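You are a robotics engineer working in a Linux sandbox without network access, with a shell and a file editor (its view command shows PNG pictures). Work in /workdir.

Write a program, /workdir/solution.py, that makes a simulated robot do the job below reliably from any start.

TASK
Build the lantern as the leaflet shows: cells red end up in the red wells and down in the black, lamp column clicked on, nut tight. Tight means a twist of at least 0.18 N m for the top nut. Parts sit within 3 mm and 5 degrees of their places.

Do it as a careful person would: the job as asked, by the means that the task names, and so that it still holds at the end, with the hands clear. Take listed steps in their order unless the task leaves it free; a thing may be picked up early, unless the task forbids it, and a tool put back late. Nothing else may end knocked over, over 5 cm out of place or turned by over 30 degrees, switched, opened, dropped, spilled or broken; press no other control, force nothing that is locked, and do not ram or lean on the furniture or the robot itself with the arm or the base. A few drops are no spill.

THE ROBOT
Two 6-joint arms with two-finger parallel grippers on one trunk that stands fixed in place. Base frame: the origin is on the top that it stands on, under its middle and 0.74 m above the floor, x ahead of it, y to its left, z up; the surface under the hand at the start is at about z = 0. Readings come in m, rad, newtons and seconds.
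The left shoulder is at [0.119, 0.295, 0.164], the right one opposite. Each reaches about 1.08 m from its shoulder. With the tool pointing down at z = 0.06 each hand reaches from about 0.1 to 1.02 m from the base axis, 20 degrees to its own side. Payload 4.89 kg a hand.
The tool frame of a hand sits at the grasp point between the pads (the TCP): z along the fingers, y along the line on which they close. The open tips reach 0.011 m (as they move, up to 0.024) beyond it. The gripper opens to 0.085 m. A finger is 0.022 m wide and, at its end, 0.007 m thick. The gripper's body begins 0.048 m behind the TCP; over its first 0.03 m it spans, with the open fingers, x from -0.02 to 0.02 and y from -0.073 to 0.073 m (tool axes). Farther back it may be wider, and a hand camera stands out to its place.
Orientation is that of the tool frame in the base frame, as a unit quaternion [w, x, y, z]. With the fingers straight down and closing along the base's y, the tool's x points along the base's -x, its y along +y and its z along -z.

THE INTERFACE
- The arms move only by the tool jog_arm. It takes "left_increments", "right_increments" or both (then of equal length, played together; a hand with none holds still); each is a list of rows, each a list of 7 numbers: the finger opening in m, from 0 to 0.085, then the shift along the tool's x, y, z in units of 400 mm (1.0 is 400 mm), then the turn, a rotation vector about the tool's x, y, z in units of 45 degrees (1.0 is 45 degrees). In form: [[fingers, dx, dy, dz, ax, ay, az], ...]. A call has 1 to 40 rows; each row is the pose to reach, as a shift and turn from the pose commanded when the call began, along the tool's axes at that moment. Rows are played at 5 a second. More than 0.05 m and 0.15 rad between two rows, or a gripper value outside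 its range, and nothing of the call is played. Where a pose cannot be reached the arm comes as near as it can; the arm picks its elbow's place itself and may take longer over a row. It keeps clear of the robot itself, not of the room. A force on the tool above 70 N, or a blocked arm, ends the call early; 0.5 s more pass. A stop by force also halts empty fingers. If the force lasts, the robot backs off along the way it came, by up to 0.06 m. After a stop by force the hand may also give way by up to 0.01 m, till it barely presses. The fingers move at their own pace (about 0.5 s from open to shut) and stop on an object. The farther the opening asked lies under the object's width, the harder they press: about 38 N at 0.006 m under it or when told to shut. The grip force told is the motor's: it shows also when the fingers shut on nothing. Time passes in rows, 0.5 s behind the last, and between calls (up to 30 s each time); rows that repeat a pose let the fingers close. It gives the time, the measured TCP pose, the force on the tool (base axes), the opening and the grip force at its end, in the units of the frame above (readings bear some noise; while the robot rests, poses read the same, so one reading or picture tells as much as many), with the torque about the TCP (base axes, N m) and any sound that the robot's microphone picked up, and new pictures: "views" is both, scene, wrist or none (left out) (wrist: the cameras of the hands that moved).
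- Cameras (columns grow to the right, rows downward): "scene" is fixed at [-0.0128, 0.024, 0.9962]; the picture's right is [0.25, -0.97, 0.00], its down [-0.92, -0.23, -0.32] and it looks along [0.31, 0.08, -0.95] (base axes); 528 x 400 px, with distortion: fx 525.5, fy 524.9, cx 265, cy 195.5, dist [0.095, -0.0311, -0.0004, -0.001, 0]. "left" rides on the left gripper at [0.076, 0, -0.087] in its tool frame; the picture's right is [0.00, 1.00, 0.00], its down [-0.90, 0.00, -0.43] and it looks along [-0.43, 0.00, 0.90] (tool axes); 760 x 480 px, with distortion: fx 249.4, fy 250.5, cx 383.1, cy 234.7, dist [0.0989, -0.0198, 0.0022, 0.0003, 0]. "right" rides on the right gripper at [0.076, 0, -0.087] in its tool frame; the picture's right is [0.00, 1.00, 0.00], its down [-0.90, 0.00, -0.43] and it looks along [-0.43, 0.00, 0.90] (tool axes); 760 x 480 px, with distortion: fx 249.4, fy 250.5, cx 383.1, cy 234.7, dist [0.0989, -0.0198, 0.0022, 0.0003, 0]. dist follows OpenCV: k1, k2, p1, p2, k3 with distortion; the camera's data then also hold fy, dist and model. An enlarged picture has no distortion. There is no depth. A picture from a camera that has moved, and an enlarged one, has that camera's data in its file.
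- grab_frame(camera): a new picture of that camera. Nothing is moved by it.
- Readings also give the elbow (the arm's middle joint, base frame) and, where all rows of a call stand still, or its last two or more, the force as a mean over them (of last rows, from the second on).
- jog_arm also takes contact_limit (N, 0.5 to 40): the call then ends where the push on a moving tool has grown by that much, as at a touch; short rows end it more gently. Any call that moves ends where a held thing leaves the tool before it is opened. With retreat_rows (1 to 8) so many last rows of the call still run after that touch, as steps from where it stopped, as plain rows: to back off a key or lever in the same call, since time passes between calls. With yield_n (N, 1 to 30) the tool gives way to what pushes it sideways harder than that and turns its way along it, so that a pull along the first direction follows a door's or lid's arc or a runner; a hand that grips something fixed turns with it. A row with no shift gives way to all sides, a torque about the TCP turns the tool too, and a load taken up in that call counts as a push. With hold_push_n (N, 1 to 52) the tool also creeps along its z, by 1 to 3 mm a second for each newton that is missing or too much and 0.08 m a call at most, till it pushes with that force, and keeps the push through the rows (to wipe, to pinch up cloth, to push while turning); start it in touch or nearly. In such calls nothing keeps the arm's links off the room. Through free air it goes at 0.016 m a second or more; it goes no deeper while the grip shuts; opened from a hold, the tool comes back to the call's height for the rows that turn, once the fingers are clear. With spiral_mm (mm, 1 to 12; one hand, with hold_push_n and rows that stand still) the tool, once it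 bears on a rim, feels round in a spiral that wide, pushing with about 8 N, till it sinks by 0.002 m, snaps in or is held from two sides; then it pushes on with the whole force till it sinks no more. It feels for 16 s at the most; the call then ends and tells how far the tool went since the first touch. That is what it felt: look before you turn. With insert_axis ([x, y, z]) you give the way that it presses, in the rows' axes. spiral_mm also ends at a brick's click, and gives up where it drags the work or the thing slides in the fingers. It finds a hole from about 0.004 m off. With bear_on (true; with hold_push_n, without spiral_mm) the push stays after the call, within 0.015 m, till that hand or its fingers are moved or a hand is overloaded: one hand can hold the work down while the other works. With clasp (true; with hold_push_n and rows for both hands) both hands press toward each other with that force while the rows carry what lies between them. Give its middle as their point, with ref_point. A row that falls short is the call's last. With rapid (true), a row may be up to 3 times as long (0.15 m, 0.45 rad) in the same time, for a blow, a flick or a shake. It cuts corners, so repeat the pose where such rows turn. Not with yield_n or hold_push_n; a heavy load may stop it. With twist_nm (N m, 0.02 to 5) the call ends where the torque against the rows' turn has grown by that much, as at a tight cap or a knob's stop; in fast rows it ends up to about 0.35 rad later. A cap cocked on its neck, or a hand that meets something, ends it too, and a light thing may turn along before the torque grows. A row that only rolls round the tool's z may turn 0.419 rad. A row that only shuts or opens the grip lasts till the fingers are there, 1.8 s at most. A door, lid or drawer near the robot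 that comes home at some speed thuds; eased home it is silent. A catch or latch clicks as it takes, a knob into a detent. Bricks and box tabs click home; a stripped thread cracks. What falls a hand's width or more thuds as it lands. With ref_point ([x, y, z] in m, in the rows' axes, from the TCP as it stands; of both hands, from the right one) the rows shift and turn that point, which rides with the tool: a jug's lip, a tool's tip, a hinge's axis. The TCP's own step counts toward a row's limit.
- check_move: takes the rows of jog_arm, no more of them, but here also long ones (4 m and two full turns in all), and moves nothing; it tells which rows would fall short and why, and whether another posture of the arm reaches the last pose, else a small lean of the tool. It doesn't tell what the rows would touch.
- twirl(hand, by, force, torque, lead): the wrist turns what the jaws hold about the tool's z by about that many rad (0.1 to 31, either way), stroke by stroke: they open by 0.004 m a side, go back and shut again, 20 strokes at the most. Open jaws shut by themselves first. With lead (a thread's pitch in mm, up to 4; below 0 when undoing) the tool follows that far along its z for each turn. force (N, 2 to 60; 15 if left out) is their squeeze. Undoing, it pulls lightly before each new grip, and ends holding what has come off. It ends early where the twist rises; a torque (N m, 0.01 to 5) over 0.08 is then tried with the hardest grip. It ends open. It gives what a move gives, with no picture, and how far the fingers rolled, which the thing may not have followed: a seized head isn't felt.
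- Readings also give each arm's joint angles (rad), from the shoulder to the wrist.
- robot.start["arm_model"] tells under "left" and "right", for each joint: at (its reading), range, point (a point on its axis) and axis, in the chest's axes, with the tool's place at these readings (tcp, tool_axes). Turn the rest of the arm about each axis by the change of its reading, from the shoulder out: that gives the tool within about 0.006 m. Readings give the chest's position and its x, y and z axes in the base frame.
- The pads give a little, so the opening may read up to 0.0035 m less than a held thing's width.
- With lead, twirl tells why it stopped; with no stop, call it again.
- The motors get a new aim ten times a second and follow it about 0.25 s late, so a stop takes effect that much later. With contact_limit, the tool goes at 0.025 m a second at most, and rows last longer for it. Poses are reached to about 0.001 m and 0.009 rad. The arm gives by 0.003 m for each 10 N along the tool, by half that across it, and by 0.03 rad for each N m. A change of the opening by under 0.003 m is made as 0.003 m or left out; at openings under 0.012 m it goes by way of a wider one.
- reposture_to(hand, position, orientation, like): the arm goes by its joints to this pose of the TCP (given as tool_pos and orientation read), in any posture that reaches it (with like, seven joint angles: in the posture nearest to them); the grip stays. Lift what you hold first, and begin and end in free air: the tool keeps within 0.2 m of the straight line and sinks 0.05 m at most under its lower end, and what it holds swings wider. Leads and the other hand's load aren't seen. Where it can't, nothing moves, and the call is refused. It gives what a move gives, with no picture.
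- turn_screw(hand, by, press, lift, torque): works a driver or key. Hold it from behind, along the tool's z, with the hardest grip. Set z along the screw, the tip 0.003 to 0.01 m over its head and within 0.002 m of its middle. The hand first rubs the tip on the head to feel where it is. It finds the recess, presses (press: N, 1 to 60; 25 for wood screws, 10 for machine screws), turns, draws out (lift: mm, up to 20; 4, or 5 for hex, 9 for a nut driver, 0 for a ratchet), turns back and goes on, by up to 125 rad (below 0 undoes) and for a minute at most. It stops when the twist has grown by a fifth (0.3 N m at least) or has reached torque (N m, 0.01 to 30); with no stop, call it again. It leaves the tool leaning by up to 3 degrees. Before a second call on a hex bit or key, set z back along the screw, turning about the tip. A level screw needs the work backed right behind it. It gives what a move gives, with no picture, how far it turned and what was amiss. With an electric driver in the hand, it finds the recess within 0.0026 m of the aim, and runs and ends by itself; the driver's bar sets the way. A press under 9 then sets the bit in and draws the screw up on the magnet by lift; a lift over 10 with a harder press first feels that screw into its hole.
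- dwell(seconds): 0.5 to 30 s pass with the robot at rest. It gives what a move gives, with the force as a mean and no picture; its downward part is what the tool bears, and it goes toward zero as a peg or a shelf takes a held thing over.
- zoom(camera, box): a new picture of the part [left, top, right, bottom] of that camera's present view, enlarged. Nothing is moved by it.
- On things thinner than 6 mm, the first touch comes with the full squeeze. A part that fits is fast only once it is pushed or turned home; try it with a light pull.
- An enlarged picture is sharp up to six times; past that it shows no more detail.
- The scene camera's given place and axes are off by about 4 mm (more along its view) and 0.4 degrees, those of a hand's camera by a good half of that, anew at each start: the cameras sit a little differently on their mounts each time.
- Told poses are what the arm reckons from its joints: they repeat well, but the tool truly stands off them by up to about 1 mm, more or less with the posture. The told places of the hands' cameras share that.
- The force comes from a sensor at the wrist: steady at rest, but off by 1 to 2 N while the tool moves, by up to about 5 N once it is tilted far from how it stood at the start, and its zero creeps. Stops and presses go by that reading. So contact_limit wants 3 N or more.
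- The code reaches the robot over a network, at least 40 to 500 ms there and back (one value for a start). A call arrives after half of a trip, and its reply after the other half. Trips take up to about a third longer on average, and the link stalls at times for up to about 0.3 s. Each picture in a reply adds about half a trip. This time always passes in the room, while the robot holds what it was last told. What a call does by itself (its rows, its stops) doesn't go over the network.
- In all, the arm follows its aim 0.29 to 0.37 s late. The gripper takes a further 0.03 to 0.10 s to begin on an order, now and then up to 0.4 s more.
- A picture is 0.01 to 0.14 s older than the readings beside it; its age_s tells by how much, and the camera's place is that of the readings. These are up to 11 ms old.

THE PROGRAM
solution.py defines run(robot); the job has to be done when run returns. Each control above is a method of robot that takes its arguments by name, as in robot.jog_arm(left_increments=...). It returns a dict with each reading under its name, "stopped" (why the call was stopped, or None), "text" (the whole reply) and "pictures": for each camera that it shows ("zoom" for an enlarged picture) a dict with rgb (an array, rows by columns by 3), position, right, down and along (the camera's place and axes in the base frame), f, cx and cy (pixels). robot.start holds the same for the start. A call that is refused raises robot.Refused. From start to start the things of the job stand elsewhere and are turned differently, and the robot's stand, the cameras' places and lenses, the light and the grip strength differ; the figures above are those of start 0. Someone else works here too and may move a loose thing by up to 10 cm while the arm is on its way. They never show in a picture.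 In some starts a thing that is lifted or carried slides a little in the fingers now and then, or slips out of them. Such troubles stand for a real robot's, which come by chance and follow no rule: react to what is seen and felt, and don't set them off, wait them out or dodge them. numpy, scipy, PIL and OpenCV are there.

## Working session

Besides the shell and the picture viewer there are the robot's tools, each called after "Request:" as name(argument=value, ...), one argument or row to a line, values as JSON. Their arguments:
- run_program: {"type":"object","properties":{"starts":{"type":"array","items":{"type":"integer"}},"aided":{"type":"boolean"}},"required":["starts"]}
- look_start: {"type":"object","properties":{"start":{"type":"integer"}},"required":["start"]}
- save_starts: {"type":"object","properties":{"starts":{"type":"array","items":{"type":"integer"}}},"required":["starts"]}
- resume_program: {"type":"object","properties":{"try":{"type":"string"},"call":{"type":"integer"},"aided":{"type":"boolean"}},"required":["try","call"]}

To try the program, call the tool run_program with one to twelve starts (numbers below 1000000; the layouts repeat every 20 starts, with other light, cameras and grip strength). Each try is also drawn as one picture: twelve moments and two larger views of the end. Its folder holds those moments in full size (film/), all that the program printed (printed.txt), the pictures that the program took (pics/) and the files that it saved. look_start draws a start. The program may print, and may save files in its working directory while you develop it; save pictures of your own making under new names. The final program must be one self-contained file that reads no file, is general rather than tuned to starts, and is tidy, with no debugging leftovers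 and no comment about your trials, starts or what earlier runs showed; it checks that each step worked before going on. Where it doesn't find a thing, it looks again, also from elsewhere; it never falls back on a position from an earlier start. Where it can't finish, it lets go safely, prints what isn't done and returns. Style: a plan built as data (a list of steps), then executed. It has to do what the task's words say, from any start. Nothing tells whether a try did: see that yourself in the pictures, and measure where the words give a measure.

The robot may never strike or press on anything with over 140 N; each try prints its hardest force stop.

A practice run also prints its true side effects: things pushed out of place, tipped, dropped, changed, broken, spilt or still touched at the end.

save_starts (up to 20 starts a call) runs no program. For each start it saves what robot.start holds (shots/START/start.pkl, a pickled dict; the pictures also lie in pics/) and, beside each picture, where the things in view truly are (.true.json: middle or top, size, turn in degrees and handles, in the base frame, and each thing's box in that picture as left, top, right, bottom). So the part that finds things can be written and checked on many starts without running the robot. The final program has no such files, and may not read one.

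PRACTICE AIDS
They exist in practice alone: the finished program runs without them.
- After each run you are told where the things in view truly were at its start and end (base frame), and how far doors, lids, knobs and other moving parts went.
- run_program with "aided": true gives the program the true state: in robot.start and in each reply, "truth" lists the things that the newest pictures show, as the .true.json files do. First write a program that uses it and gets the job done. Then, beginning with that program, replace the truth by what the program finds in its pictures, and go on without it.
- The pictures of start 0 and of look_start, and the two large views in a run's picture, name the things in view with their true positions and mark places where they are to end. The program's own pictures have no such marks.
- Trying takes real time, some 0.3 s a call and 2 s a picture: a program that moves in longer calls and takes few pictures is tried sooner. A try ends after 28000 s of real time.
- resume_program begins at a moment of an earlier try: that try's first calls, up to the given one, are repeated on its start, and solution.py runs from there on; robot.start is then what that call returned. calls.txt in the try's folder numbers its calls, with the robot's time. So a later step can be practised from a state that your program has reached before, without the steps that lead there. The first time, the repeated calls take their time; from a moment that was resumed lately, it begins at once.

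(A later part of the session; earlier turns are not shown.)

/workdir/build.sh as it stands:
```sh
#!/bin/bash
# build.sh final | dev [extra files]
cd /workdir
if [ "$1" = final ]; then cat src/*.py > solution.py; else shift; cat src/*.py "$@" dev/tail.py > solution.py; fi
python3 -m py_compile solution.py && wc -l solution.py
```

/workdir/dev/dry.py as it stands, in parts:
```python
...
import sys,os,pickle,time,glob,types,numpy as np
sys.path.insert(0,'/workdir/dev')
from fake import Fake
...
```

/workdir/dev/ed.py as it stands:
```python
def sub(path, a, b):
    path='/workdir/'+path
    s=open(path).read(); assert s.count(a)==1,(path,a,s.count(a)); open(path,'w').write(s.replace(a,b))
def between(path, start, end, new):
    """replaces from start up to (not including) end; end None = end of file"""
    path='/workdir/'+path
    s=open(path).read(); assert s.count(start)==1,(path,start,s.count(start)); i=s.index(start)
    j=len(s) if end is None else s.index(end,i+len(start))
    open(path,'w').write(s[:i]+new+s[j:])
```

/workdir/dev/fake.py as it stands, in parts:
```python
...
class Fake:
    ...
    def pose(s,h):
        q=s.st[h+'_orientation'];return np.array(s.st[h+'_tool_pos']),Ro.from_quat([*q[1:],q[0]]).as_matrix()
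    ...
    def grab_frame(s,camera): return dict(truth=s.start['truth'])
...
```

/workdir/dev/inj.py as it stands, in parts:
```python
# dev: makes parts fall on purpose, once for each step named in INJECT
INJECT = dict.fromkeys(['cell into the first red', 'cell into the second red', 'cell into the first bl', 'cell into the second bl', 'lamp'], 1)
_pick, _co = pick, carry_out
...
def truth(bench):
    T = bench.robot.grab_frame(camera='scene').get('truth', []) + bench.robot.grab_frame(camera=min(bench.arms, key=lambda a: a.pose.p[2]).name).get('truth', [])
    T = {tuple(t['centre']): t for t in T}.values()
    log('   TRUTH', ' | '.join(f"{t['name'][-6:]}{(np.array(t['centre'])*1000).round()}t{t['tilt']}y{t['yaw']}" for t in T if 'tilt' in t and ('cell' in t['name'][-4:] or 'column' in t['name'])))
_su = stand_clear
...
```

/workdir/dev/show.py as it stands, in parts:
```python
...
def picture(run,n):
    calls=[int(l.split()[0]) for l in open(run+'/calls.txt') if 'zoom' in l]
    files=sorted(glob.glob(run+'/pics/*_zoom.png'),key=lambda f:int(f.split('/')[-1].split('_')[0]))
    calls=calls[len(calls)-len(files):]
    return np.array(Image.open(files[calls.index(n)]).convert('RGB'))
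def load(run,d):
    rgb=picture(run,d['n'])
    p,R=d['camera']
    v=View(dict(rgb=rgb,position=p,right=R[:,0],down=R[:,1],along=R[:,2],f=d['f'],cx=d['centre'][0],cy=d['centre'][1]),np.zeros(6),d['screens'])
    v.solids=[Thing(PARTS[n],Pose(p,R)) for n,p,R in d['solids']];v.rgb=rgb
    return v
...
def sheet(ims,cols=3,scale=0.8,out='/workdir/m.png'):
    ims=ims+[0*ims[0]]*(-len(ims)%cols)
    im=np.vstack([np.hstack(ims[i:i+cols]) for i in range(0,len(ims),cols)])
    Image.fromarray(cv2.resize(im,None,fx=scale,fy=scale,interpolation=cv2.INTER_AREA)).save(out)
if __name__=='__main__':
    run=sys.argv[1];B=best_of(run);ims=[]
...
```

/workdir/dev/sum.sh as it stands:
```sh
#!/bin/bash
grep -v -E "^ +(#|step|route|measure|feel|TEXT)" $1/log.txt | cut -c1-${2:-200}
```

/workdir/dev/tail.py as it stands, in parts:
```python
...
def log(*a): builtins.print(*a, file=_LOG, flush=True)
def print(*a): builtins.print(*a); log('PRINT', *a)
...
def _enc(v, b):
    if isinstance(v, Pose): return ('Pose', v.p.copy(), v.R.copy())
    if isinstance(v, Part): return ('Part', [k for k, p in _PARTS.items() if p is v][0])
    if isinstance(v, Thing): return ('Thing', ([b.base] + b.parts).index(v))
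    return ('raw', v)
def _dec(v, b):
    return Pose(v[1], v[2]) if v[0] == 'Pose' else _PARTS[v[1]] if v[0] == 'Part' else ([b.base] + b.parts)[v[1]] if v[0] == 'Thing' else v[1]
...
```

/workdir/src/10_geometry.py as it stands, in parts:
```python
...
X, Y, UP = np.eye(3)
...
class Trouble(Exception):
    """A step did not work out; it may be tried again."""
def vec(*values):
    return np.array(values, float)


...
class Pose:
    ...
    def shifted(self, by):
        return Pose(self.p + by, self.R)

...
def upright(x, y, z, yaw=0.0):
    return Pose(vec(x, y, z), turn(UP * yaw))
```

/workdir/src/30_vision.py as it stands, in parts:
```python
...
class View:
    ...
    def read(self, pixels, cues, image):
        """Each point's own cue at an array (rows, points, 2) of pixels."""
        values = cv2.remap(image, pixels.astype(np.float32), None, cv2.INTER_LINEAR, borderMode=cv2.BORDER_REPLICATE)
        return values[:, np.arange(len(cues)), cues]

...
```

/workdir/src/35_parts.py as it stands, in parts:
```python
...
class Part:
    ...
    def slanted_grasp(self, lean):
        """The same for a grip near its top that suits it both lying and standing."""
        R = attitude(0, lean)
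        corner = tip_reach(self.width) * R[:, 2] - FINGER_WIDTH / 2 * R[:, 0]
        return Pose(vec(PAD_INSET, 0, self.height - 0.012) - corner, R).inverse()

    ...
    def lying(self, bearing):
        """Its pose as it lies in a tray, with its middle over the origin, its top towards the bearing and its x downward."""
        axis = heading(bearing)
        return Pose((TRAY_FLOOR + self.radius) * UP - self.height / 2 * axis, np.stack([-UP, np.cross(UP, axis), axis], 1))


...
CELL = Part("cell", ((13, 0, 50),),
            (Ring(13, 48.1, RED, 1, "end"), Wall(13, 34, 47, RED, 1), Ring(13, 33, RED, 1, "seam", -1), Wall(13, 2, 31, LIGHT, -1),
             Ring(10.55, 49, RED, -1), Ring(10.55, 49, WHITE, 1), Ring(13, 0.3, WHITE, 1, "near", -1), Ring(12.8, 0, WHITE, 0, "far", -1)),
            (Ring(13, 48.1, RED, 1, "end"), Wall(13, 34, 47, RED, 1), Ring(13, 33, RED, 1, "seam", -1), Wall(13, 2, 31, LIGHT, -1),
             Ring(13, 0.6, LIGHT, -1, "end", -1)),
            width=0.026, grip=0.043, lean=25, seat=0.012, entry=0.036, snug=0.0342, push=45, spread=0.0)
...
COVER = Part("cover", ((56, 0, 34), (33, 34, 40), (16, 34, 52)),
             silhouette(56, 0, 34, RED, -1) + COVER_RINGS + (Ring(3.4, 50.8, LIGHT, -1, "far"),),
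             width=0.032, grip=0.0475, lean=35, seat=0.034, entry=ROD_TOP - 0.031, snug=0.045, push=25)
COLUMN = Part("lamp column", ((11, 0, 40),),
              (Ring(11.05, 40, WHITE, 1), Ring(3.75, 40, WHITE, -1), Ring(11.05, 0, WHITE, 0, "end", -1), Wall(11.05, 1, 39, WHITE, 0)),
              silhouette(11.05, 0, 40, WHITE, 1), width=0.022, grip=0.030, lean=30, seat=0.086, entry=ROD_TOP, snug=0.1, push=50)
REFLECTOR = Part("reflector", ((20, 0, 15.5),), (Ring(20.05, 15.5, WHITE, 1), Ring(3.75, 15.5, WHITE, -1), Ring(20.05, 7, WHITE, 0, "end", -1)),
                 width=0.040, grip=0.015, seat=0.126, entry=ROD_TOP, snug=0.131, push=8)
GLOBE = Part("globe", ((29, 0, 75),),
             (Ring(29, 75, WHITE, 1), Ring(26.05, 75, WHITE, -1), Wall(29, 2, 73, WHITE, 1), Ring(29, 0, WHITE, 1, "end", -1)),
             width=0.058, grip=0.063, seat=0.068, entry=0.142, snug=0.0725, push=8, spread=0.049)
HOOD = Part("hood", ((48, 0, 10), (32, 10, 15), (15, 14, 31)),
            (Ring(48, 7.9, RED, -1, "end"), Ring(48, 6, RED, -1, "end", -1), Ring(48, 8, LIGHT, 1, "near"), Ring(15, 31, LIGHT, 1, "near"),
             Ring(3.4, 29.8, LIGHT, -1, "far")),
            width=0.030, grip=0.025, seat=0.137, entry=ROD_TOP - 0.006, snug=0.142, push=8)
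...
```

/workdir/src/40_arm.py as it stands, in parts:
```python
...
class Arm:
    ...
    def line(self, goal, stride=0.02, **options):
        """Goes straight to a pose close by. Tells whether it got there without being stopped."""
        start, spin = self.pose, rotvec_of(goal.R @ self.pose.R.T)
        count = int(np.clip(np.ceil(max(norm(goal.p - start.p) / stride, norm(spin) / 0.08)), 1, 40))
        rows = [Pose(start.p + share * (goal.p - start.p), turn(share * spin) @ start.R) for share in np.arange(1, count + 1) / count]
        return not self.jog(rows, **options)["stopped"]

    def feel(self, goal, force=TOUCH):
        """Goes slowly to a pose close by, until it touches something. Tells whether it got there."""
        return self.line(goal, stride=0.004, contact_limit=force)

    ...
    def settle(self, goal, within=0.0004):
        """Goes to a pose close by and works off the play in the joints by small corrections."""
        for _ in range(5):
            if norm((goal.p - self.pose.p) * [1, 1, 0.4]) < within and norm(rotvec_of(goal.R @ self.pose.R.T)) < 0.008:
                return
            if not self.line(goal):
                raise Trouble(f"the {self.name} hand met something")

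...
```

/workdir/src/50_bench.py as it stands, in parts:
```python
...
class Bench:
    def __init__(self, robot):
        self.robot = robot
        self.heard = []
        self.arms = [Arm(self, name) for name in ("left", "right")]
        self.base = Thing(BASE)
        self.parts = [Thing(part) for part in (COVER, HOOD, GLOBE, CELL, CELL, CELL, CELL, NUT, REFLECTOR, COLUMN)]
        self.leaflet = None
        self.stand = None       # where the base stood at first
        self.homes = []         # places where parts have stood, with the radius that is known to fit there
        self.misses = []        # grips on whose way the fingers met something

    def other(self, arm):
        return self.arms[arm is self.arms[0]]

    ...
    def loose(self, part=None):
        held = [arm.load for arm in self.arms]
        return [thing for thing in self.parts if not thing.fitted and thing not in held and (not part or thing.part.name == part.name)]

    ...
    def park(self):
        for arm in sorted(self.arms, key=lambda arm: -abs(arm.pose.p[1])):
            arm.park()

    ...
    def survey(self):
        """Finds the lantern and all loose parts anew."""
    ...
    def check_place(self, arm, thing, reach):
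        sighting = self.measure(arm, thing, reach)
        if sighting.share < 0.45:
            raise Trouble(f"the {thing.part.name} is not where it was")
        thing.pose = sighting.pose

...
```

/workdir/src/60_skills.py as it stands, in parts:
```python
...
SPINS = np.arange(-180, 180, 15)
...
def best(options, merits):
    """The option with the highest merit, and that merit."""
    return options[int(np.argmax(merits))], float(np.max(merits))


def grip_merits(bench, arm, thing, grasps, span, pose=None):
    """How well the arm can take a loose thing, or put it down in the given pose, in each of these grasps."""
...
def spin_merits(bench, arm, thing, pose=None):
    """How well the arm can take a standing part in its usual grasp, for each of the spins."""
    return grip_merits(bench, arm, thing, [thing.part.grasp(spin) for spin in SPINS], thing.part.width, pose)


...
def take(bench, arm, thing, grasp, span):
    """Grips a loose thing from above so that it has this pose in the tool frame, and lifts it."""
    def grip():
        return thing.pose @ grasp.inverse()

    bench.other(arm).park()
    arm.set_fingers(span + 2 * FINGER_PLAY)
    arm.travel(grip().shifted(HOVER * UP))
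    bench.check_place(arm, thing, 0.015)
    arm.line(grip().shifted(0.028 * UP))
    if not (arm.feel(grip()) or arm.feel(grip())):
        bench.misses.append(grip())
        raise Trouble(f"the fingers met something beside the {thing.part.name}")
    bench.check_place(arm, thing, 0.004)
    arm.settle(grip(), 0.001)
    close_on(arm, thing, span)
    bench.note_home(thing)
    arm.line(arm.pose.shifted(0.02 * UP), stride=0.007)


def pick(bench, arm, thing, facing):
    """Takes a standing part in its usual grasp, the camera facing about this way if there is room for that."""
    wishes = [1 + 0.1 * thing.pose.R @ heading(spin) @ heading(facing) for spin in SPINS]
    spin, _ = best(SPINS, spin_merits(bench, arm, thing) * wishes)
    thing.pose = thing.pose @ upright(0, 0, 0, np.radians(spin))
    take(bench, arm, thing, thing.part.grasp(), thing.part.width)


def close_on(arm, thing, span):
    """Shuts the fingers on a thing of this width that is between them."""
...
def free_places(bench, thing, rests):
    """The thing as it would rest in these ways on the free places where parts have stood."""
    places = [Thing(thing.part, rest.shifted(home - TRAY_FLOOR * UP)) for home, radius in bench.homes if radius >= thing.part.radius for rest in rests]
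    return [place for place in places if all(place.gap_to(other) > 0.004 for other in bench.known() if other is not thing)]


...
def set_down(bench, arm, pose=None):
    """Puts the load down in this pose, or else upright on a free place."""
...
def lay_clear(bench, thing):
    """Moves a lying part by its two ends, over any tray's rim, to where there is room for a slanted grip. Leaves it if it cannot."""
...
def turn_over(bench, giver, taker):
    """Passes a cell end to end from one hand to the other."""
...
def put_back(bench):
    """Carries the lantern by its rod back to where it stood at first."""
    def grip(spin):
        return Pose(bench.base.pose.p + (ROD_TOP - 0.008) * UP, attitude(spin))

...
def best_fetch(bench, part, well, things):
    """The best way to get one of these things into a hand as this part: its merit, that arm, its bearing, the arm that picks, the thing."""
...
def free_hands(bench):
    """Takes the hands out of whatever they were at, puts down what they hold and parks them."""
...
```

View /workdir/runs/026_start36/film.png

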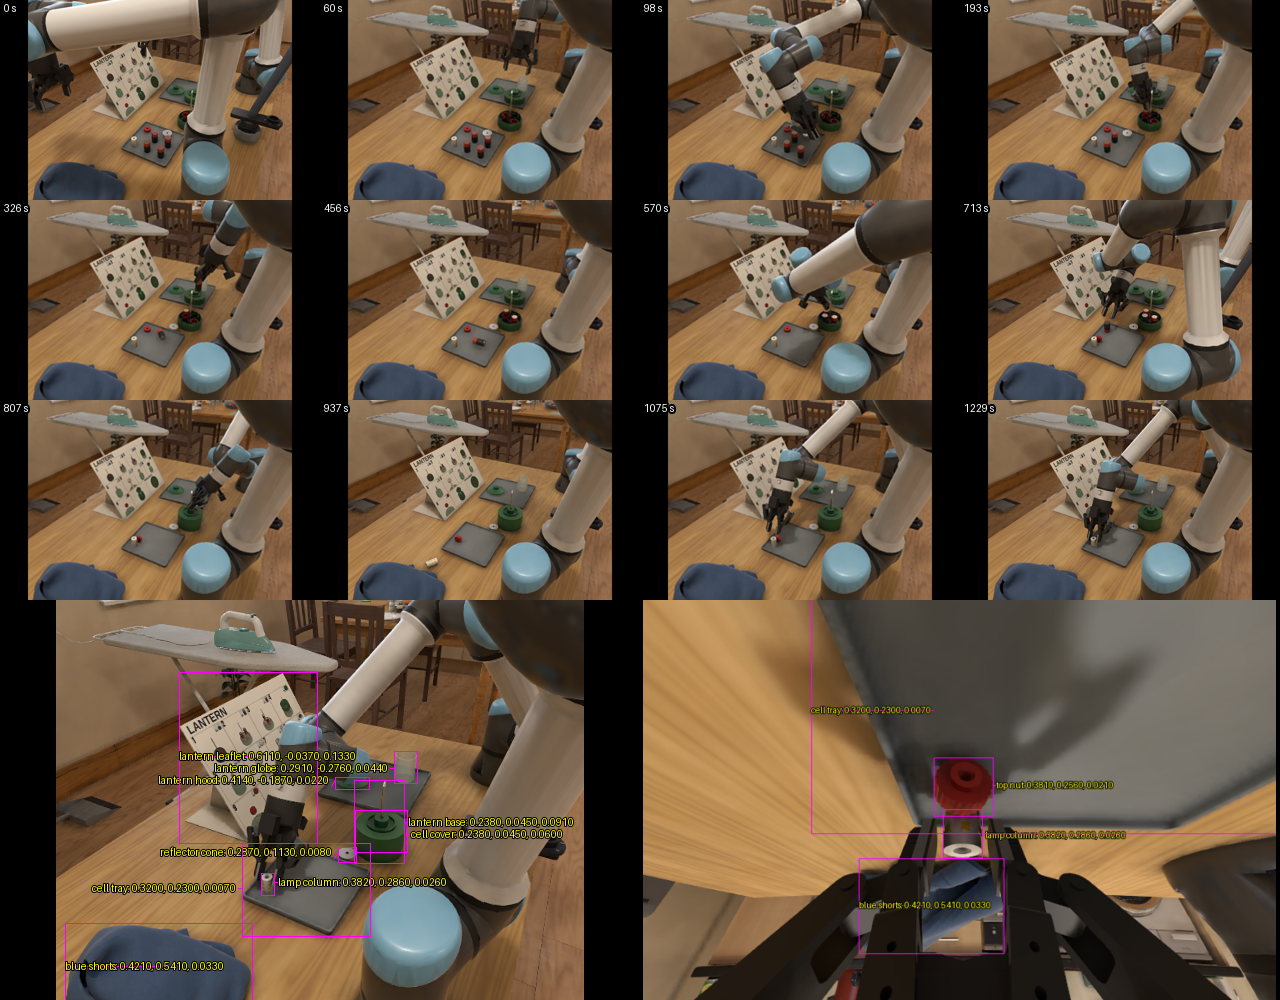

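```bash
cd /workdir && dev/sum.sh runs/026_start37 330 | grep -E "DROP|survey|PRINT|stand_clear|lay_clear|take|set_down|STATE" | sed -e 's/cover \[[^]]*\] | hood \[[^]]*\] | globe \[[^]]*\] | //' -e 's/\. / /g' -e 's/  */ /g' | cut -c1-260 | tail -n +12; grep -n -B22 -A3 "fingers met something beside the cell" runs/026_start37/log.txt | head -40 | cut -c1-330
```

```text
STATE 125 cell into the second red well, red end up
 take right cell 0.026
DROP cell [262.55 229.45 76.7 ]
PRINT cell into the second red well, red end up: the cell slipped out of the right hand
survey base [233 29 -0.] | cell [325 285 6.] | cell [267 227 6.] | cell [319 225 6.] | nut [375 179 6.] | reflector [284 173 6.] | lamp column [385 279 6.] cpu17.0
 take right cell 0.026
STATE 202 cell into the first black well, red end down
 take right cell 0.026
PRINT cell into the first black well, red end down: the cell slipped out of the right hand
survey base [233 29 -0.] | cell [328 274 24.][ 0.97 0.26 -0 ] | cell [320 225 6.] | nut [375 179 6.] | reflector [284 173 6.] | lamp column [402 280 6.] cpu66.1
 take right cell 0.026
STATE 292 cell into the second black well, red end down
 stand_clear
 take right cell 0.026
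 set_down right
 take left cell 0.026
DROP cell [314.81 166.35 124.99]
PRINT cell into the second black well, red end down: the cell slipped out of the left hand
survey base [231 27 -0.] | cell [379 -66 13.][0.87 0.5 0 ] | nut [376 179 6.] | reflector [277 175 6.] | lamp column [402 280 6.] cpu65.4
 stand_clear
 take left cell 0.026
 !! take the fingers met something beside the cell
 !! stand_clear the fingers met something beside the cell
PRINT cell into the second black well, red end down: the fingers met something beside the cell
survey base [231 28 -0.] | cell [379 -66 13.][0.87 0.5 0 ] | nut [376 179 6.] | reflector [277 175 6.] | lamp column [402 280 6.] cpu64.8
 stand_clear
 take right cell 0.026
 set_down right
 take right cell 0.026
 _STATES[_S['n']] = pickle.dumps((tag, st)); log(f"STATE {_S['n']} {tag}")
622-         step[-65.92  43.16 401.95] err[-0.88  1.54 -0.05] aerr[-0.23 -0.23 -0.11]
623-  measure left cell 0.006 pic#339 share 0.85 [380.36 -66.95   9.53] tilt[90. 90.] cpu0.2
624-  measure right cell 0.006 pic#340 share 0.65 [376.48 -65.02  15.06] tilt[90. 90.] cpu0.4
625-survey base [231.  27.  -0.] | cover [ 286. -142.    6.] | hood [ 410. -180.    6.] | globe [ 284. -265.    6.] | cell [379. -66.  13.][0.87 0.5  0.  ] | nut [376. 179.   6.] | reflector [277. 175.   6.] | lamp column [402. 280.   6.] cpu65.4
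626-fetch cell 270
627-  stand_clear
628-   TRUTH n cell[254.  12.  37.]t0y172.0 | n cell[207.  46.  37.]t0y162.0 | n cell[400. -52.  13.]t90y120.0 | n cell[248.  52.  37.]t178y-136.0 | column[402. 281.  26.]t0y163.0
629-    take left cell 0.026
630-      #343 t599 jog_arm l x2  p[279.1 198.7 624.8] F[-0.1 -0.5  0. ] T[5. 0. 0.] gap36.0/0.1  
631-      route left 1 legs cpu0.0
632-      #344 t605 jog_arm l x26  p[384.7 -64.9  78.8] F[ 2.7 -1.4  1.3] T[10. 45. 18.] gap36.0/0.2  
633-         step[ 106.02 -262.66 -546.95] err[-0.42 -0.94  0.95] aerr[ 0.21 -0.07 -0.37]
634-        measure left cell 0.015 pic#345 share 0.83 [421.14 -39.79  14.06] tilt[-90. -90.]v cpu0.3
635-      check_place left cell 0.015 pic#345 share 0.83 [421.14 -39.79  14.06] tilt[-90. -90.]v cpu0.3
636-      #346 t607 jog_arm l x2  p[384.9 -65.3  61.1] F[ 2.9 -1.6  1. ] T[11. 44. 26.] gap36.0/0.1  
637-         step[  0.3   -0.42 -17.53] err[-0.1   0.02 -0.17] aerr[-0.12 -0.13  0.31]
638-      #347 t609 jog_arm l x7 {'contact_limit': 4.0} p[384.5 -65.5  43.4] F[ 2.5 -1.6  1.5] T[ 6. 40. 23.] gap36.0/0.3 stopped in row 7 (left hand): touch 
639-         step[  0.1   -0.02 -27.83] err[-0.5  -0.18 10.13] aerr[-0.33 -0.09 -0.23]
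640-      feel left False None cpu0.0
641-      #348 t610 jog_arm l x3 {'contact_limit': 4.0} p[384.6 -65.7  43.4] F[ 2.6 -1.7  1.4] T[ 8. 38. 21.] gap36.0/0.0 stopped in row 2 (left hand): touch 
642-         step[  0.5    0.18 -10.13] err[-0.4  -0.38 10.13] aerr[-0.22 -0.07 -0.2 ]
643-      feel left False None cpu0.0
644:      !! take the fingers met something beside the cell
645:    !! stand_clear the fingers met something beside the cell
646:  !! fetch the fingers met something beside the cell
647:PRINT cell into the second black well, red end down: the fingers met something beside the cell
648-      #349 t612 jog_arm l x2  p[384.6 -65.7  43.4] F[ 2.6 -1.6  0.9] T[10. 38. 22.] gap42.8/0.2  
649-      #350 t615 jog_arm l x12 {'contact_limit': 10} p[364.2 -85.9  78.5] F[ 2.8 -1.4  0.5] T[11. 40. 22.] gap42.8/0.1  
650-         step[-20.45 -19.97  34.75] err[ 0.05 -0.23  0.35] aerr[-0.11 -0.02 -0.03]
```

```bash
cd /workdir && cat > /tmp/e.py <<'E'
import sys;sys.path.insert(0,'/workdir/dev')
from ed import sub,between
S='src/60_skills.py'
sub(S,'''    arm.line(grip().shifted(0.028 * UP))
    if not (arm.feel(grip()) or arm.feel(grip())):
        bench.misses.append(grip())
        raise Trouble(f"the fingers met something beside the {thing.part.name}")
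    bench.check_place(arm, thing, 0.004)
    arm.settle(grip(), 0.001)
    close_on(arm, thing, span)
''','''    bench.misses.append(grip())
    arm.line(grip().shifted(0.028 * UP))
    if not (arm.feel(grip()) or arm.feel(grip())):
        raise Trouble(f"the fingers met something beside the {thing.part.name}")
    bench.check_place(arm, thing, 0.004)
    arm.settle(grip(), 0.001)
    close_on(arm, thing, span)
    bench.misses.pop()
''')
sub('src/50_bench.py','# grips on whose way the fingers met something','# grips that were tried without success')
sub('dev/tail.py',"    return ('raw', v)\n","    if isinstance(v, list) and v and isinstance(v[0], Pose): return ('raw', [])\n    return ('raw', v)\n")
E
python3 /tmp/e.py; cat > dev/x3.py <<'E'
# dev: sets up awkward cases with the robot's own hands
_co3, _fetch3, _done = carry_out, fetch, set()
def alltruth(bench, names):
    T = sum((bench.robot.grab_frame(camera=c).get('truth', []) for c in ('left', 'right')), [])
    T = {tuple(t['centre']): t for t in T}.values()
    log('   TRUTH', ' | '.join(f"{t['name'][-6:]}{(np.array(t['centre'])*1000).round()}t{t['tilt']}y{t['yaw']}" for t in T if 'tilt' in t and t['name'].endswith(names)))
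    return T
def displace(bench, part, shift):
    th = bench.loose(part)[0]
    arm = max(bench.arms, key=lambda a: spin_merits(bench, a, th).max())
    pick(bench, arm, th, 0)
    set_down(bench, arm, th.pose.shifted(shift - 0.02 * UP))
    bench.park(); bench.survey(); alltruth(bench, (part.name,))
def setup(bench, what):
    if what.startswith('cell into the first red'):
        s = bench.stand; bench.stand = vec(0.125, s[1], 0); put_back(bench); bench.stand = s; bench.park(); alltruth(bench, ('base',))
    if what.startswith('cell into the second black'):
        th = bench.loose(CELL)[0]; g = CELL.slanted_grasp(45); opts = []
        places = free_places(bench, th, [CELL.lying(b) for b in range(0, 360, 30)])
        for arm in bench.arms:
            side, m1 = best(*zip(*[(s, grip_merits(bench, arm, th, [g], 0.026, s)[0]) for s in [th.pose @ upright(0, 0, 0, a) for a in np.radians(SPINS)]]))
            place, m2 = best(places, [grip_merits(bench, arm, th, [g], 0.026, p.pose)[0] for p in places])
            opts.append((m1 * m2, arm, side, place))
        _, arm, side, place = max(opts, key=lambda o: o[0])
        th.pose = side; take(bench, arm, th, g, 0.026); set_down(bench, arm, place.pose)
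        bench.park(); bench.survey(); alltruth(bench, ('n cell',))
        lay_clear(bench, th); alltruth(bench, ('n cell',))
    if what.startswith('cover'): displace(bench, COVER, vec(-0.03, 0.0, 0))
    if what.startswith('reflector'): displace(bench, REFLECTOR, vec(0.0, -0.034, 0))
    if what.startswith('globe'): displace(bench, GLOBE, vec(-0.05, 0.0, 0))
    if what.startswith('hood'): displace(bench, HOOD, vec(-0.03, 0.09, 0))
def carry_out(bench, what, *rest):
    if what not in _done:
        _done.add(what)
        try: setup(bench, what)
        except Trouble as e: log('PRINT setup failed', what, e); free_hands(bench); bench.survey()
    return _co3(bench, what, *rest)
def fetch(bench, part, well):
    if part is not COLUMN or 'flip' in _done: return _fetch3(bench, part, well)
    _done.add('flip')
    merit, arm, facing, picker, thing = best_fetch(bench, part, well, bench.loose(part))
    picker = bench.other(arm)
    pick(bench, picker, thing, 90 * picker.kinematics.side); turn_over(bench, picker, arm)
    return arm, facing
E
./build.sh dev dev/p1.py dev/x3.py; python3 - <<'E'
import pickle
L=pickle.load(open('/workdir/dev/layouts.pkl','rb'))
for n in (18,19,9,4):
    print(n,[(t['name'][-9:],[round(c*1000) for c in t['centre'][:2]],t['yaw'],[round(c*1000) for c in t['size'][:2]] if 'tray' in t['name'] else '') for t in L[n] if 'cell' not in t['name'][-4:] and 'shorts' not in t['name']])
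E
```

```text
1887 solution.py
18 [('tern base', [292, -28], 177.0, ''), ('n leaflet', [556, -112], -96.0, ''), ('ctor cone', [240, 120], 180.0, ''), ('mp column', [330, 235], 180.0, ''), ('top nut', [330, 135], 180.0, ''), ('cell tray', [270, 180], -90.0, [190, 200]), ('ell cover', [237, -192], 180.0, ''), ('ern globe', [235, -315], 180.0, ''), ('tern hood', [361, -230], 180.0, ''), ('lobe tray', [295, -250], -90.0, [250, 250])]
19 [('tern base', [321, 42], -101.0, ''), ('n leaflet', [614, -6], -83.0, ''), ('ctor cone', [290, 170], 180.0, ''), ('mp column', [380, 285], 180.0, ''), ('top nut', [380, 185], 180.0, ''), ('cell tray', [320, 230], -90.0, [190, 200]), ('ell cover', [279, -145], 180.0, ''), ('ern globe', [279, -268], 180.0, ''), ('tern hood', [403, -180], 180.0, ''), ('lobe tray', [338, -201], -90.0, [250, 250])]
9 [('tern base', [185, -69], -104.0, ''), ('n leaflet', [575, -38], -95.0, ''), ('ctor cone', [240, 70], 180.0, ''), ('mp column', [330, 185], 180.0, ''), ('top nut', [330, 85], 180.0, ''), ('cell tray', [270, 130], -90.0, [190, 200]), ('ell cover', [237, -242], 180.0, ''), ('ern globe', [235, -365], 180.0, ''), ('tern hood', [361, -280], 180.0, ''), ('lobe tray', [295, -300], -90.0, [250, 250])]
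4 [('tern base', [217, -54], -17.0, ''), ('n leaflet', [579, -126], -92.0, ''), ('ctor cone', [240, 70], 180.0, ''), ('mp column', [330, 185], 180.0, ''), ('top nut', [330, 85], 180.0, ''), ('cell tray', [270, 130], -90.0, [190, 200]), ('ell cover', [237, -242], 180.0, ''), ('ern globe', [235, -365], 180.0, ''), ('tern hood', [361, -280], 180.0, ''), ('lobe tray', [295, -300], -90.0, [250, 250])]
```

Request:
run_program(
  starts=[38],
  aided=true,
)

```text
start 38: the program ran to its end; ended at 1135 s after 679 calls; force stops 0; side effects: none; picture: runs/027_start38/film.png
truly, at the start (base frame, m): lantern base middle [0.292, -0.028, 0.091], turned 177.0 degrees; lantern cell middle [0.21, 0.235, 0.031], turned -180.0 degrees; lantern cell middle [0.21, 0.175, 0.031], turned -180.0 degrees; lantern cell middle [0.27, 0.235, 0.031], turned -180.0 degrees; lantern cell middle [0.27, 0.175, 0.031], turned -180.0 degrees; cell cover middle [0.237, -0.192, 0.032], turned 180.0 degrees; reflector cone middle [0.24, 0.12, 0.014], turned -180.0 degrees; lantern globe middle [0.235, -0.315, 0.044], turned 180.0 degrees; lantern hood middle [0.361, -0.23, 0.022], turned 180.0 degrees; lamp column middle [0.33, 0.235, 0.026], turned -180.0 degrees; top nut middle [0.33, 0.135, 0.014], turned -180.0 degrees; lantern leaflet middle [0.556, -0.112, 0.133], turned -96.0 degrees; blue shorts middle [0.371, 0.491, 0.034], its own corners (two of the hem, then the upper outer ends) [[0.381, 0.537, 0.001], [0.252, 0.528, 0.001], [0.253, 0.424, 0.005], [0.401, 0.398, 0.002]], the middle of its top edge [0.295, 0.471, 0.001], 18% lying open; globe tray middle [0.295, -0.25, 0.007], turned -90.0 degrees
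truly, at the end (base frame, m): lantern base middle [0.293, -0.036, 0.091], turned 177.0 degrees; cell cover middle [0.294, -0.036, 0.06], turned -136.0 degrees; reflector cone middle [0.24, 0.12, 0.014], turned -180.0 degrees; lantern globe middle [0.235, -0.315, 0.044], turned -180.0 degrees; lantern hood middle [0.361, -0.23, 0.022], turned -180.0 degrees; lamp column middle [0.293, -0.036, 0.106], turned 104.0 degrees; top nut middle [0.33, 0.135, 0.014], turned -180.0 degrees
lamp column clicked on: the lamp column did not click
lamp column clicked on: the lamp column did not click
lamp column clicked on: the lamp column did not click
lamp column clicked on: the lamp column did not click
lamp column clicked on: the lamp column did not click
lamp column clicked on: the lamp column did not click
lamp column clicked on: the lamp column did not click
lamp column clicked on: the lamp column did not click
Not done: lamp column clicked on; reflector on the column; globe on the cover; hood on the globe; nut run down the thread; nut tight
```

```bash
cd /workdir && dev/sum.sh runs/027_start38 330 | grep -E "survey|PRINT|stand_clear|lay_clear|put_back|set_down|STATE|TRUTH|check_place.*cover|press_home.*col" | sed -e 's/\. / /g' -e 's/  */ /g' | cut -c1-250 | head -60
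```

```text
STATE 0 raise the hands
STATE 4 find the parts
survey base [292 -33 0.] | cover [ 234 -192 6.] | hood [ 358 -230 6.] | globe [ 232 -315 6.] | cell [270 172 6.] | cell [270 232 6.] | cell [209 172 6.] | cell [209 232 6.] | nut [328 135 6.] | reflector [240 116 6.] | lamp column [330 232 6.] cpu16.
 TRUTH n base[292 -28.][ 0 181.]t0y177.0
STATE 15 calibrate the left camera
 TRUTH n base[292 -28.][ 0 181.]t0y177.0
STATE 28 calibrate the right camera
 TRUTH n base[292 -28.][ 0 181.]t0y177.0
put_back
 TRUTH n base[124 -33 91.]t0y177.0
STATE 58 cell into the first red well, red end up
 TRUTH n base[124 -33.][ 0 181.]t0y177.0 | n cell[146 -13.][12 62.]t0y176.0
STATE 106 cell into the second red well, red end up
 TRUTH n base[124 -33.][ 0 181.]t0y177.0 | n cell[145 -14.][12 62.]t0y176.0 | n cell[102 -52.][12 62.]t0y178.0
STATE 170 cell into the first black well, red end down
 put_back
 TRUTH n base[292 -34.][ 0 181.]t0y177.0 | n cell[314 -15.][12 62.]t0y175.0 | n cell[271 -54.][12 62.]t0y178.0 | n cell[273 -13.][12 62.]t180y-107.0
set_down left
survey base [292 -35 -0.] | cover [ 236 -193 6.] | hood [ 360 -231 6.] | globe [ 234 -316 6.] | cell [186 245 17.][ 0.87 -0.5 -0 ] | nut [329 135 6.] | reflector [239 119 6.] | lamp column [329 235 6.] cpu62.7
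 TRUTH n cell[314 -15 37.]t0y175.0 | n cell[271 -54 37.]t0y178.0 | n cell[209 233 19.]t90y60.0 | n cell[273 -13 37.]t180y-107.0
lay_clear cell
 !! lay_clear the cell is not where it was
PRINT setup failed cell into the second black well, red end down the cell is not where it was
survey base [292 -35 -0.] | cover [ 236 -193 6.] | hood [ 360 -231 6.] | globe [ 234 -316 6.] | cell [259 207 15.][ 0.78 -0.63 0 ] | nut [329 134 6.] | reflector [239 119 6.] | lamp column [329 235 6.] cpu63.8
STATE 301 cell into the second black well, red end down
 stand_clear
 set_down right
 TRUTH n base[292 -35.][ 0 181.]t0y177.0 | n cell[314 -16.][12 62.]t0y175.0 | n cell[271 -55.][12 62.]t0y178.0 | n cell[312 -56.][12 63.]t179y67.0 | n cell[273 -14.][12 62.]t180y-107.0
 check_place left cover 0.015 pic#379 share 0.76 [ 237.17 -191.72 6.42] tilt[0 0.] cpu0.2
 check_place left cover 0.004 pic#382 share 0.56 [ 237.26 -191.67 6.38] tilt[0 0.] cpu0.3
set_down left
survey base [292 -36 -0.] | cover [ 206 -192 6.] | hood [ 360 -231 6.] | globe [ 234 -316 6.] | nut [329 135 6.] | reflector [239 120 6.] | lamp column [329 235 6.] cpu14.3
 TRUTH cover[ 206 -192 37.]t5y180.0
STATE 404 cover over the cells
 check_place left cover 0.015 pic#407 share 0.88 [ 204.18 -191.11 11.54] tilt[ 5.49 -0.09] cpu0.4
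 check_place left cover 0.004 pic#410 share 0.62 [ 204.27 -191.04 11.92] tilt[ 5.49 -0.09] cpu0.4
 TRUTH n base[292 -35.][ 0 181.]t0y177.0 | n cell[314 -16.][12 62.]t0y175.0 | n cell[271 -55.][12 62.]t0y178.0 | n cell[312 -56.][12 63.]t179y67.0 | n cell[273 -14.][12 62.]t180y-107.0 | cover[292 -35.][34 86.]t0y-136.0
STATE 436 lamp column clicked on
press_home right lamp column foot 85.3 cpu0.0
PRINT lamp column clicked on: the lamp column did not click
survey base [293 -36 0.] | hood [ 360 -231 6.] | globe [ 234 -316 6.] | nut [329 134 6.] | reflector [240 119 6.] cpu9.9
press_home left lamp column foot 85.2 cpu0.0
PRINT lamp column clicked on: the lamp column did not click
survey base [292 -36 -0.] | hood [ 360 -231 6.] | globe [ 234 -316 6.] | nut [329 134 6.] | reflector [239 120 6.] cpu9.0
press_home left lamp column foot 85.3 cpu0.0
PRINT lamp column clicked on: the lamp column did not click
survey base [292 -36 -0.] | hood [ 360 -231 6.] | globe [ 234 -316 6.] | nut [329 134 6.] | reflector [239 119 6.] cpu10.6
press_home left lamp column foot 85.1 cpu0.0
PRINT lamp column clicked on: the lamp column did not click
survey base [292 -36 -0.] | hood [ 360 -231 6.] | globe [ 234 -316 6.] | nut [329 134 6.] | reflector [239 119 6.] cpu9.8
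press_home left lamp column foot 85.4 cpu0.0
PRINT lamp column clicked on: the lamp column did not click
survey base [293 -36 -0.] | hood [ 360 -231 6.] | globe [ 234 -316 6.] | nut [329 134 6.] | reflector [239 119 6.] cpu10.1
press_home left lamp column foot 85.3 cpu0.0
PRINT lamp column clicked on: the lamp column did not click
survey base [293 -36 -0.] | hood [ 360 -231 6.] | globe [ 234 -316 6.] | nut [329 134 6.] | reflector [240 119 6.] cpu9.9
press_home left lamp column foot 85.2 cpu0.0
PRINT lamp column clicked on: the lamp column did not click
survey base [293 -36 -0.] | hood [ 360 -231 6.] | globe [ 234 -316 6.] | nut [329 134 6.] | reflector [239 120 6.] cpu9.9
press_home left lamp column foot 85.3 cpu0.0
```

```bash
cd /workdir && awk '/STATE .* lamp column/{f=1} f' runs/027_start38/log.txt | grep -A45 "set_in" | grep -E "#|sink|press" | head -42 | sed -e 's/\. / /g' -e 's/  */ /g' | cut -c1-200; grep -i -n "column\|turned_by\|went" runs/027_start38/printed.txt | head -5; ls runs/027_start38
```

```text
 #457 t774 jog_arm r x40 p[281.7 -13 245.6] F[-0.8 1.2 -0.3] T[-13 -10 -6.] gap21.6/38.3 
 #458 t776 jog_arm r x4 p[281.9 -33.9 245.2] F[-0.6 1.3 -0.5] T[-14 -10 -7.] gap21.6/37.6 
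 check_base right 0.012 pic#459 share 0.81 [291.34 -34.89 0 ] tilt[0 0.] yaw 42.1 cpu0.0
 check_load right pic#460 share 0.52 off[-2.09 0.08 2.69] rot[ 0.05 -1.24 0.28] cpu0.6
 #461 t778 jog_arm r x1 p[285.2 -35.4 242.2] F[-1.1 1 -1 ] T[-13 -20 -6.] gap21.6/37.4 
 #462 t779 jog_arm r x1 p[284 -35.1 232.4] F[-0.7 1.1 0 ] T[-14 -9 -4.] gap21.6/38.3 
 check_load right pic#463 share 0.53 off[-2.46 0.42 2.8 ] rot[-0.05 -1.33 0.28] cpu0.5
 #464 t781 jog_arm r x1 p[285.4 -35.1 227.4] F[-0.8 0.9 -0.5] T[-10 -13 -5.] gap21.6/38.2 
 #465 t782 jog_arm r x1 p[285.2 -35 226.5] F[-0.9 0.9 -0.3] T[-11 -14 -4.] gap21.6/37.0 
 #466 t783 jog_arm r x1 p[285.2 -35 226.6] F[-1 1 -0.1] T[-12 -12 -4.] gap21.6/37.4 
 #467 t784 jog_arm r x26 {'contact_limit': 4.0} p[285.1 -35.1 225.7] F[-1 1.1 -0.3] T[-15 -13 -7.] gap21.1/37.7 stopped in row 3 (right hand): touch 
 #468 t785 jog_arm r x1 p[285.2 -35 222.8] F[-1 0.9 -0.6] T[ -9 -14 -5.] gap21.1/37.9 
 #469 t789 jog_arm r x25 {'contact_limit': 4.0} p[284.3 -35.9 172.8] F[-3 1.6 -1.8] T[-21 -19 -9.] gap21.1/38.2 stopped in row 15 (right hand): touch 
 #470 t790 jog_arm r x1 p[284.2 -35.6 171 ] F[-3.7 0.1 0.5] T[ -9 -16 -3.] gap21.1/37.6 
 #471 t793 jog_arm r x12 {'contact_limit': 4.0} p[284.4 -35.5 131.4] F[-1.7 1.3 1.3] T[-13 -19 -7.] gap21.1/37.9 stopped in row 12 (right hand): touch 
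 #472 t794 jog_arm r x1 p[284.4 -35.5 131.4] F[-4.5 0.3 5 ] T[-15 -16 -8.] gap21.1/38.0 
 #473 t795 jog_arm r x1 p[284.3 -35.4 131.3] F[-2.6 0 7.4] T[-14 -24 -7.] gap21.1/38.0 
 #474 t796 jog_arm r x1 p[284.5 -35.5 131.4] F[-4 1.1 0.7] T[-13 -20 -8.] gap21.1/37.5 
 sink right 0.103 8 131.3 [291.04 -35.13 88.34] tilt[-0.29 0.11] cpu0.0
 #475 t797 jog_arm r x2 p[285.4 -35.6 131.6] F[-0.9 1 0.1] T[-10 -13 -3.] gap29.3/0.1 
 #476 t798 jog_arm r x2 p[285 -35.7 163.2] F[-1 0.6 -0.8] T[ -7 -21 -3.] gap29.3/0.0 
 #477 t800 jog_arm r x2 p[285 -35.7 163.2] F[-1.6 0.5 -0.9] T[ -6 -28 -3.] gap8.4/0.1 
 #478 t801 jog_arm r x1 p[288.7 -34.4 159.8] F[-0.9 0.5 -0.4] T[ -6 -16 -4.] gap8.4/0.0 
1:lamp column clicked on: the lamp column did not click
2:lamp column clicked on: the lamp column did not click
3:lamp column clicked on: the lamp column did not click
4:lamp column clicked on: the lamp column did not click
5:lamp column clicked on: the lamp column did not click
calls.txt
film
film.png
log.txt
pics
printed.txt
solution.py
states.pkl
views.pkl
```

```bash
cd /workdir && grep -A14 "^lay_clear" runs/027_start38/log.txt | sed -e 's/\. / /g' -e 's/  */ /g' | cut -c1-200;  awk '/STATE .* lamp column/{f=1} f' runs/027_start38/log.txt | grep -E "#4(79|8[0-9]|9[0-5]) " | sed -e 's/\. / /g' -e 's/  */ /g' | cut -c1-130; cat dev/show.py | head -30; ls runs/027_start38/pics | awk -F_ '$1>440 && $1<465' | tr '\n' ' '
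```

```text
lay_clear cell
 take right cell 0.05
 #286 t469 jog_arm r x2 p[ 279.9 -196.6 625.9] F[-0.1 -0.5 -0.4] T[ 7 -3 -2.] gap60.7/0.0 
 route right 1 legs cpu0.0
 #287 t474 jog_arm r x18 p[207.6 233.1 82.4] F[ 0 -0.3 -0.2] T[5 0 0.] gap60.7/0.0 
 step[ -71.93 429.37 -543.52] err[-0.37 0.33 0.02] aerr[-0.14 -0.03 0 ]
 measure right cell 0.015 pic#288 share 0.10 [212.85 230.56 10.91] tilt[-90 90.] cpu0.5
 pic#288 share 0.10
 !! check_place the cell is not where it was
 !! take the cell is not where it was
 !! lay_clear the cell is not where it was
PRINT setup failed cell into the second black well, red end down the cell is not where it was
 #289 t476 jog_arm r x2 p[207.8 233.1 82.3] F[ 0.3 -0.2 -0.2] T[3 3 0.] gap67.5/0.2 
 #290 t479 jog_arm r x12 {'contact_limit': 10} p[207.6 232.9 128 ] F[-0.1 -0.4 -0.2] T[ 7 -3 -3.] gap67.5/0.1 
 step[-0.03 -0.12 45 ] err[-0.17 -0.08 0.7 ] aerr[0 0 0.]
 #479 t803 jog_arm r x4 {'contact_limit': 4.0} p[288.7 -34.5 152.6] F[-1.4 0.7 1.6] T[-10 -13 -2.] gap8.4/0.0 stopped in row 4 (ri
 #480 t804 jog_arm r x1 p[288.7 -34.5 152.5] F[-2.2 -1.4 12.1] T[-14 -16 -1.] gap8.4/0.0 
 #481 t805 jog_arm r x1 p[288.6 -34.4 152.4] F[-3.2 -3.2 24 ] T[-23 -16 0.] gap8.4/0.3 
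 #482 t806 jog_arm r x1 p[288.4 -34.5 152.3] F[-1.6 -2.8 35.5] T[-19 -24 5.] gap8.4/0.2 
 #483 t807 jog_arm r x1 p[288.3 -34.4 152.2] F[-2.3 -4.4 45.2] T[-28 -23 2.] gap8.8/0.4 
 #484 t808 jog_arm r x1 p[288.3 -34.5 152.1] F[-2.2 -2.4 49.6] T[-25 -22 1.] gap8.8/0.0 
 #485 t809 jog_arm r x2 p[288.8 -34.3 152.6] F[-0.4 0.8 2.9] T[ -9 -17 -5.] gap8.4/0.0 
 #486 t811 jog_arm r x4 p[288.4 -34.4 230 ] F[-0.8 0.4 -0.9] T[ -2 -21 -2.] gap8.4/0.1 
 #487 t812 jog_arm r x2 p[288.4 -34.4 230.1] F[-0.6 0.8 -0.8] T[ -6 -17 -4.] gap15.6/0.0 
 #488 t815 jog_arm r x12 {'contact_limit': 10} p[266.7 -34.7 269.9] F[-0.6 1.2 -0.9] T[-12 -15 -7.] gap15.6/0.1 
 #489 t818 jog_arm r x10 p[ 280.6 -197.6 624.4] F[-0.1 0.1 -0.5] T[-1 0 -3.] gap15.6/0.1 
"""show.py run_dir pic_numbers... : draws the best fit of those pictures into m.png"""
import sys,glob,pickle,numpy as np,cv2
from PIL import Image
for f in sorted(glob.glob('/workdir/src/[1-5]*.py')): exec(open(f).read())
PARTS={p.name:p for p in(BASE,CELL,COVER,COLUMN,REFLECTOR,GLOBE,HOOD,NUT)}
def picture(run,n):
    calls=[int(l.split()[0]) for l in open(run+'/calls.txt') if 'zoom' in l]
    files=sorted(glob.glob(run+'/pics/*_zoom.png'),key=lambda f:int(f.split('/')[-1].split('_')[0]))
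    calls=calls[len(calls)-len(files):]
    return np.array(Image.open(files[calls.index(n)]).convert('RGB'))
def load(run,d):
    rgb=picture(run,d['n'])
    p,R=d['camera']
    v=View(dict(rgb=rgb,position=p,right=R[:,0],down=R[:,1],along=R[:,2],f=d['f'],cx=d['centre'][0],cy=d['centre'][1]),np.zeros(6),d['screens'])
    v.solids=[Thing(PARTS[n],Pose(p,R)) for n,p,R in d['solids']];v.rgb=rgb
    return v
def best_of(run):
    B={}
    for d in pickle.load(open(run+'/views.pkl','rb')):
        if d['n'] not in B or d['share']>B[d['n']]['share']: B[d['n']]=d
    return B
def draw(v,E,pose,text=''):
    im=v.rgb.copy();o,_=v.outline(E,pose,72)
    for u,c in zip(v.project(pose.to_base(o.points)),o.cues): cv2.circle(im,tuple((u*16).astype(int).tolist()),24,[(0,255,255),(0,80,255),(255,255,0)][c],-1,cv2.LINE_AA,4)
    cv2.putText(im,text,(5,25),0,0.8,(255,255,255),2)
    return im
def sheet(ims,cols=3,scale=0.8,out='/workdir/m.png'):
    ims=ims+[0*ims[0]]*(-len(ims)%cols)
    im=np.vstack([np.hstack(ims[i:i+cols]) for i in range(0,len(ims),cols)])
    Image.fromarray(cv2.resize(im,None,fx=scale,fy=scale,interpolation=cv2.INTER_AREA)).save(out)
441_zoom.json 441_zoom.png 442_zoom.json 442_zoom.png 443_zoom.json 443_zoom.png 444_zoom.json 444_zoom.png 445_zoom.json 445_zoom.png 446_zoom.json 446_zoom.png 447_left.json 447_left.png 449_right.json 449_right.png 452_zoom.json 452_zoom.png 455_zoom.json 455_zoom.png 459_zoom.json 459_zoom.png 460_zoom.json 460_zoom.png 463_zoom.json 463_zoom.png 
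```

```bash
cd /workdir && awk '/STATE .* lamp column/{f=1} f' runs/027_start38/log.txt | grep -E "check_(place|load)" | head -6 | cut -c1-140; python3 - <<'E'
import glob,re,numpy as np,cv2
from PIL import Image
L=open('/workdir/runs/027_start38/log.txt').read().split('STATE 436')[1]
ns=[int(x) for x in re.findall(r'check_(?:place|load) .*?pic#(\d+)',L)][:5]
src=open('/workdir/dev/show.py').read().split("if __name__")[0].split("if len(sys.argv")[0]
src=src[:src.index("def best_of")]+src[src.index("def sheet"):src.index("def sheet")+330].split("save(out)")[0]+"save(out)\n"
exec(src)
sheet([picture('/workdir/runs/027_start38',n) for n in ns],cols=3,scale=0.7)
print(ns)
E
```

```text
      check_place left lamp column 0.015 pic#439 share 0.90 [330.44 235.14   6.63] tilt[-0. -0.] cpu0.1
      check_place left lamp column 0.004 pic#442 share 0.86 [330.74 234.93   6.98] tilt[-0. -0.] cpu0.2
    check_load left pic#450 share 0.51 off[0.46 0.33 0.14] rot[-0.29  0.07 -0.03] cpu0.6
  check_load right pic#460 share 0.52 off[-2.09  0.08  2.69] rot[ 0.05 -1.24  0.28] cpu0.6
  check_load right pic#463 share 0.53 off[-2.46  0.42  2.8 ] rot[-0.05 -1.33  0.28] cpu0.5
[439, 442, 450, 460, 463]
```

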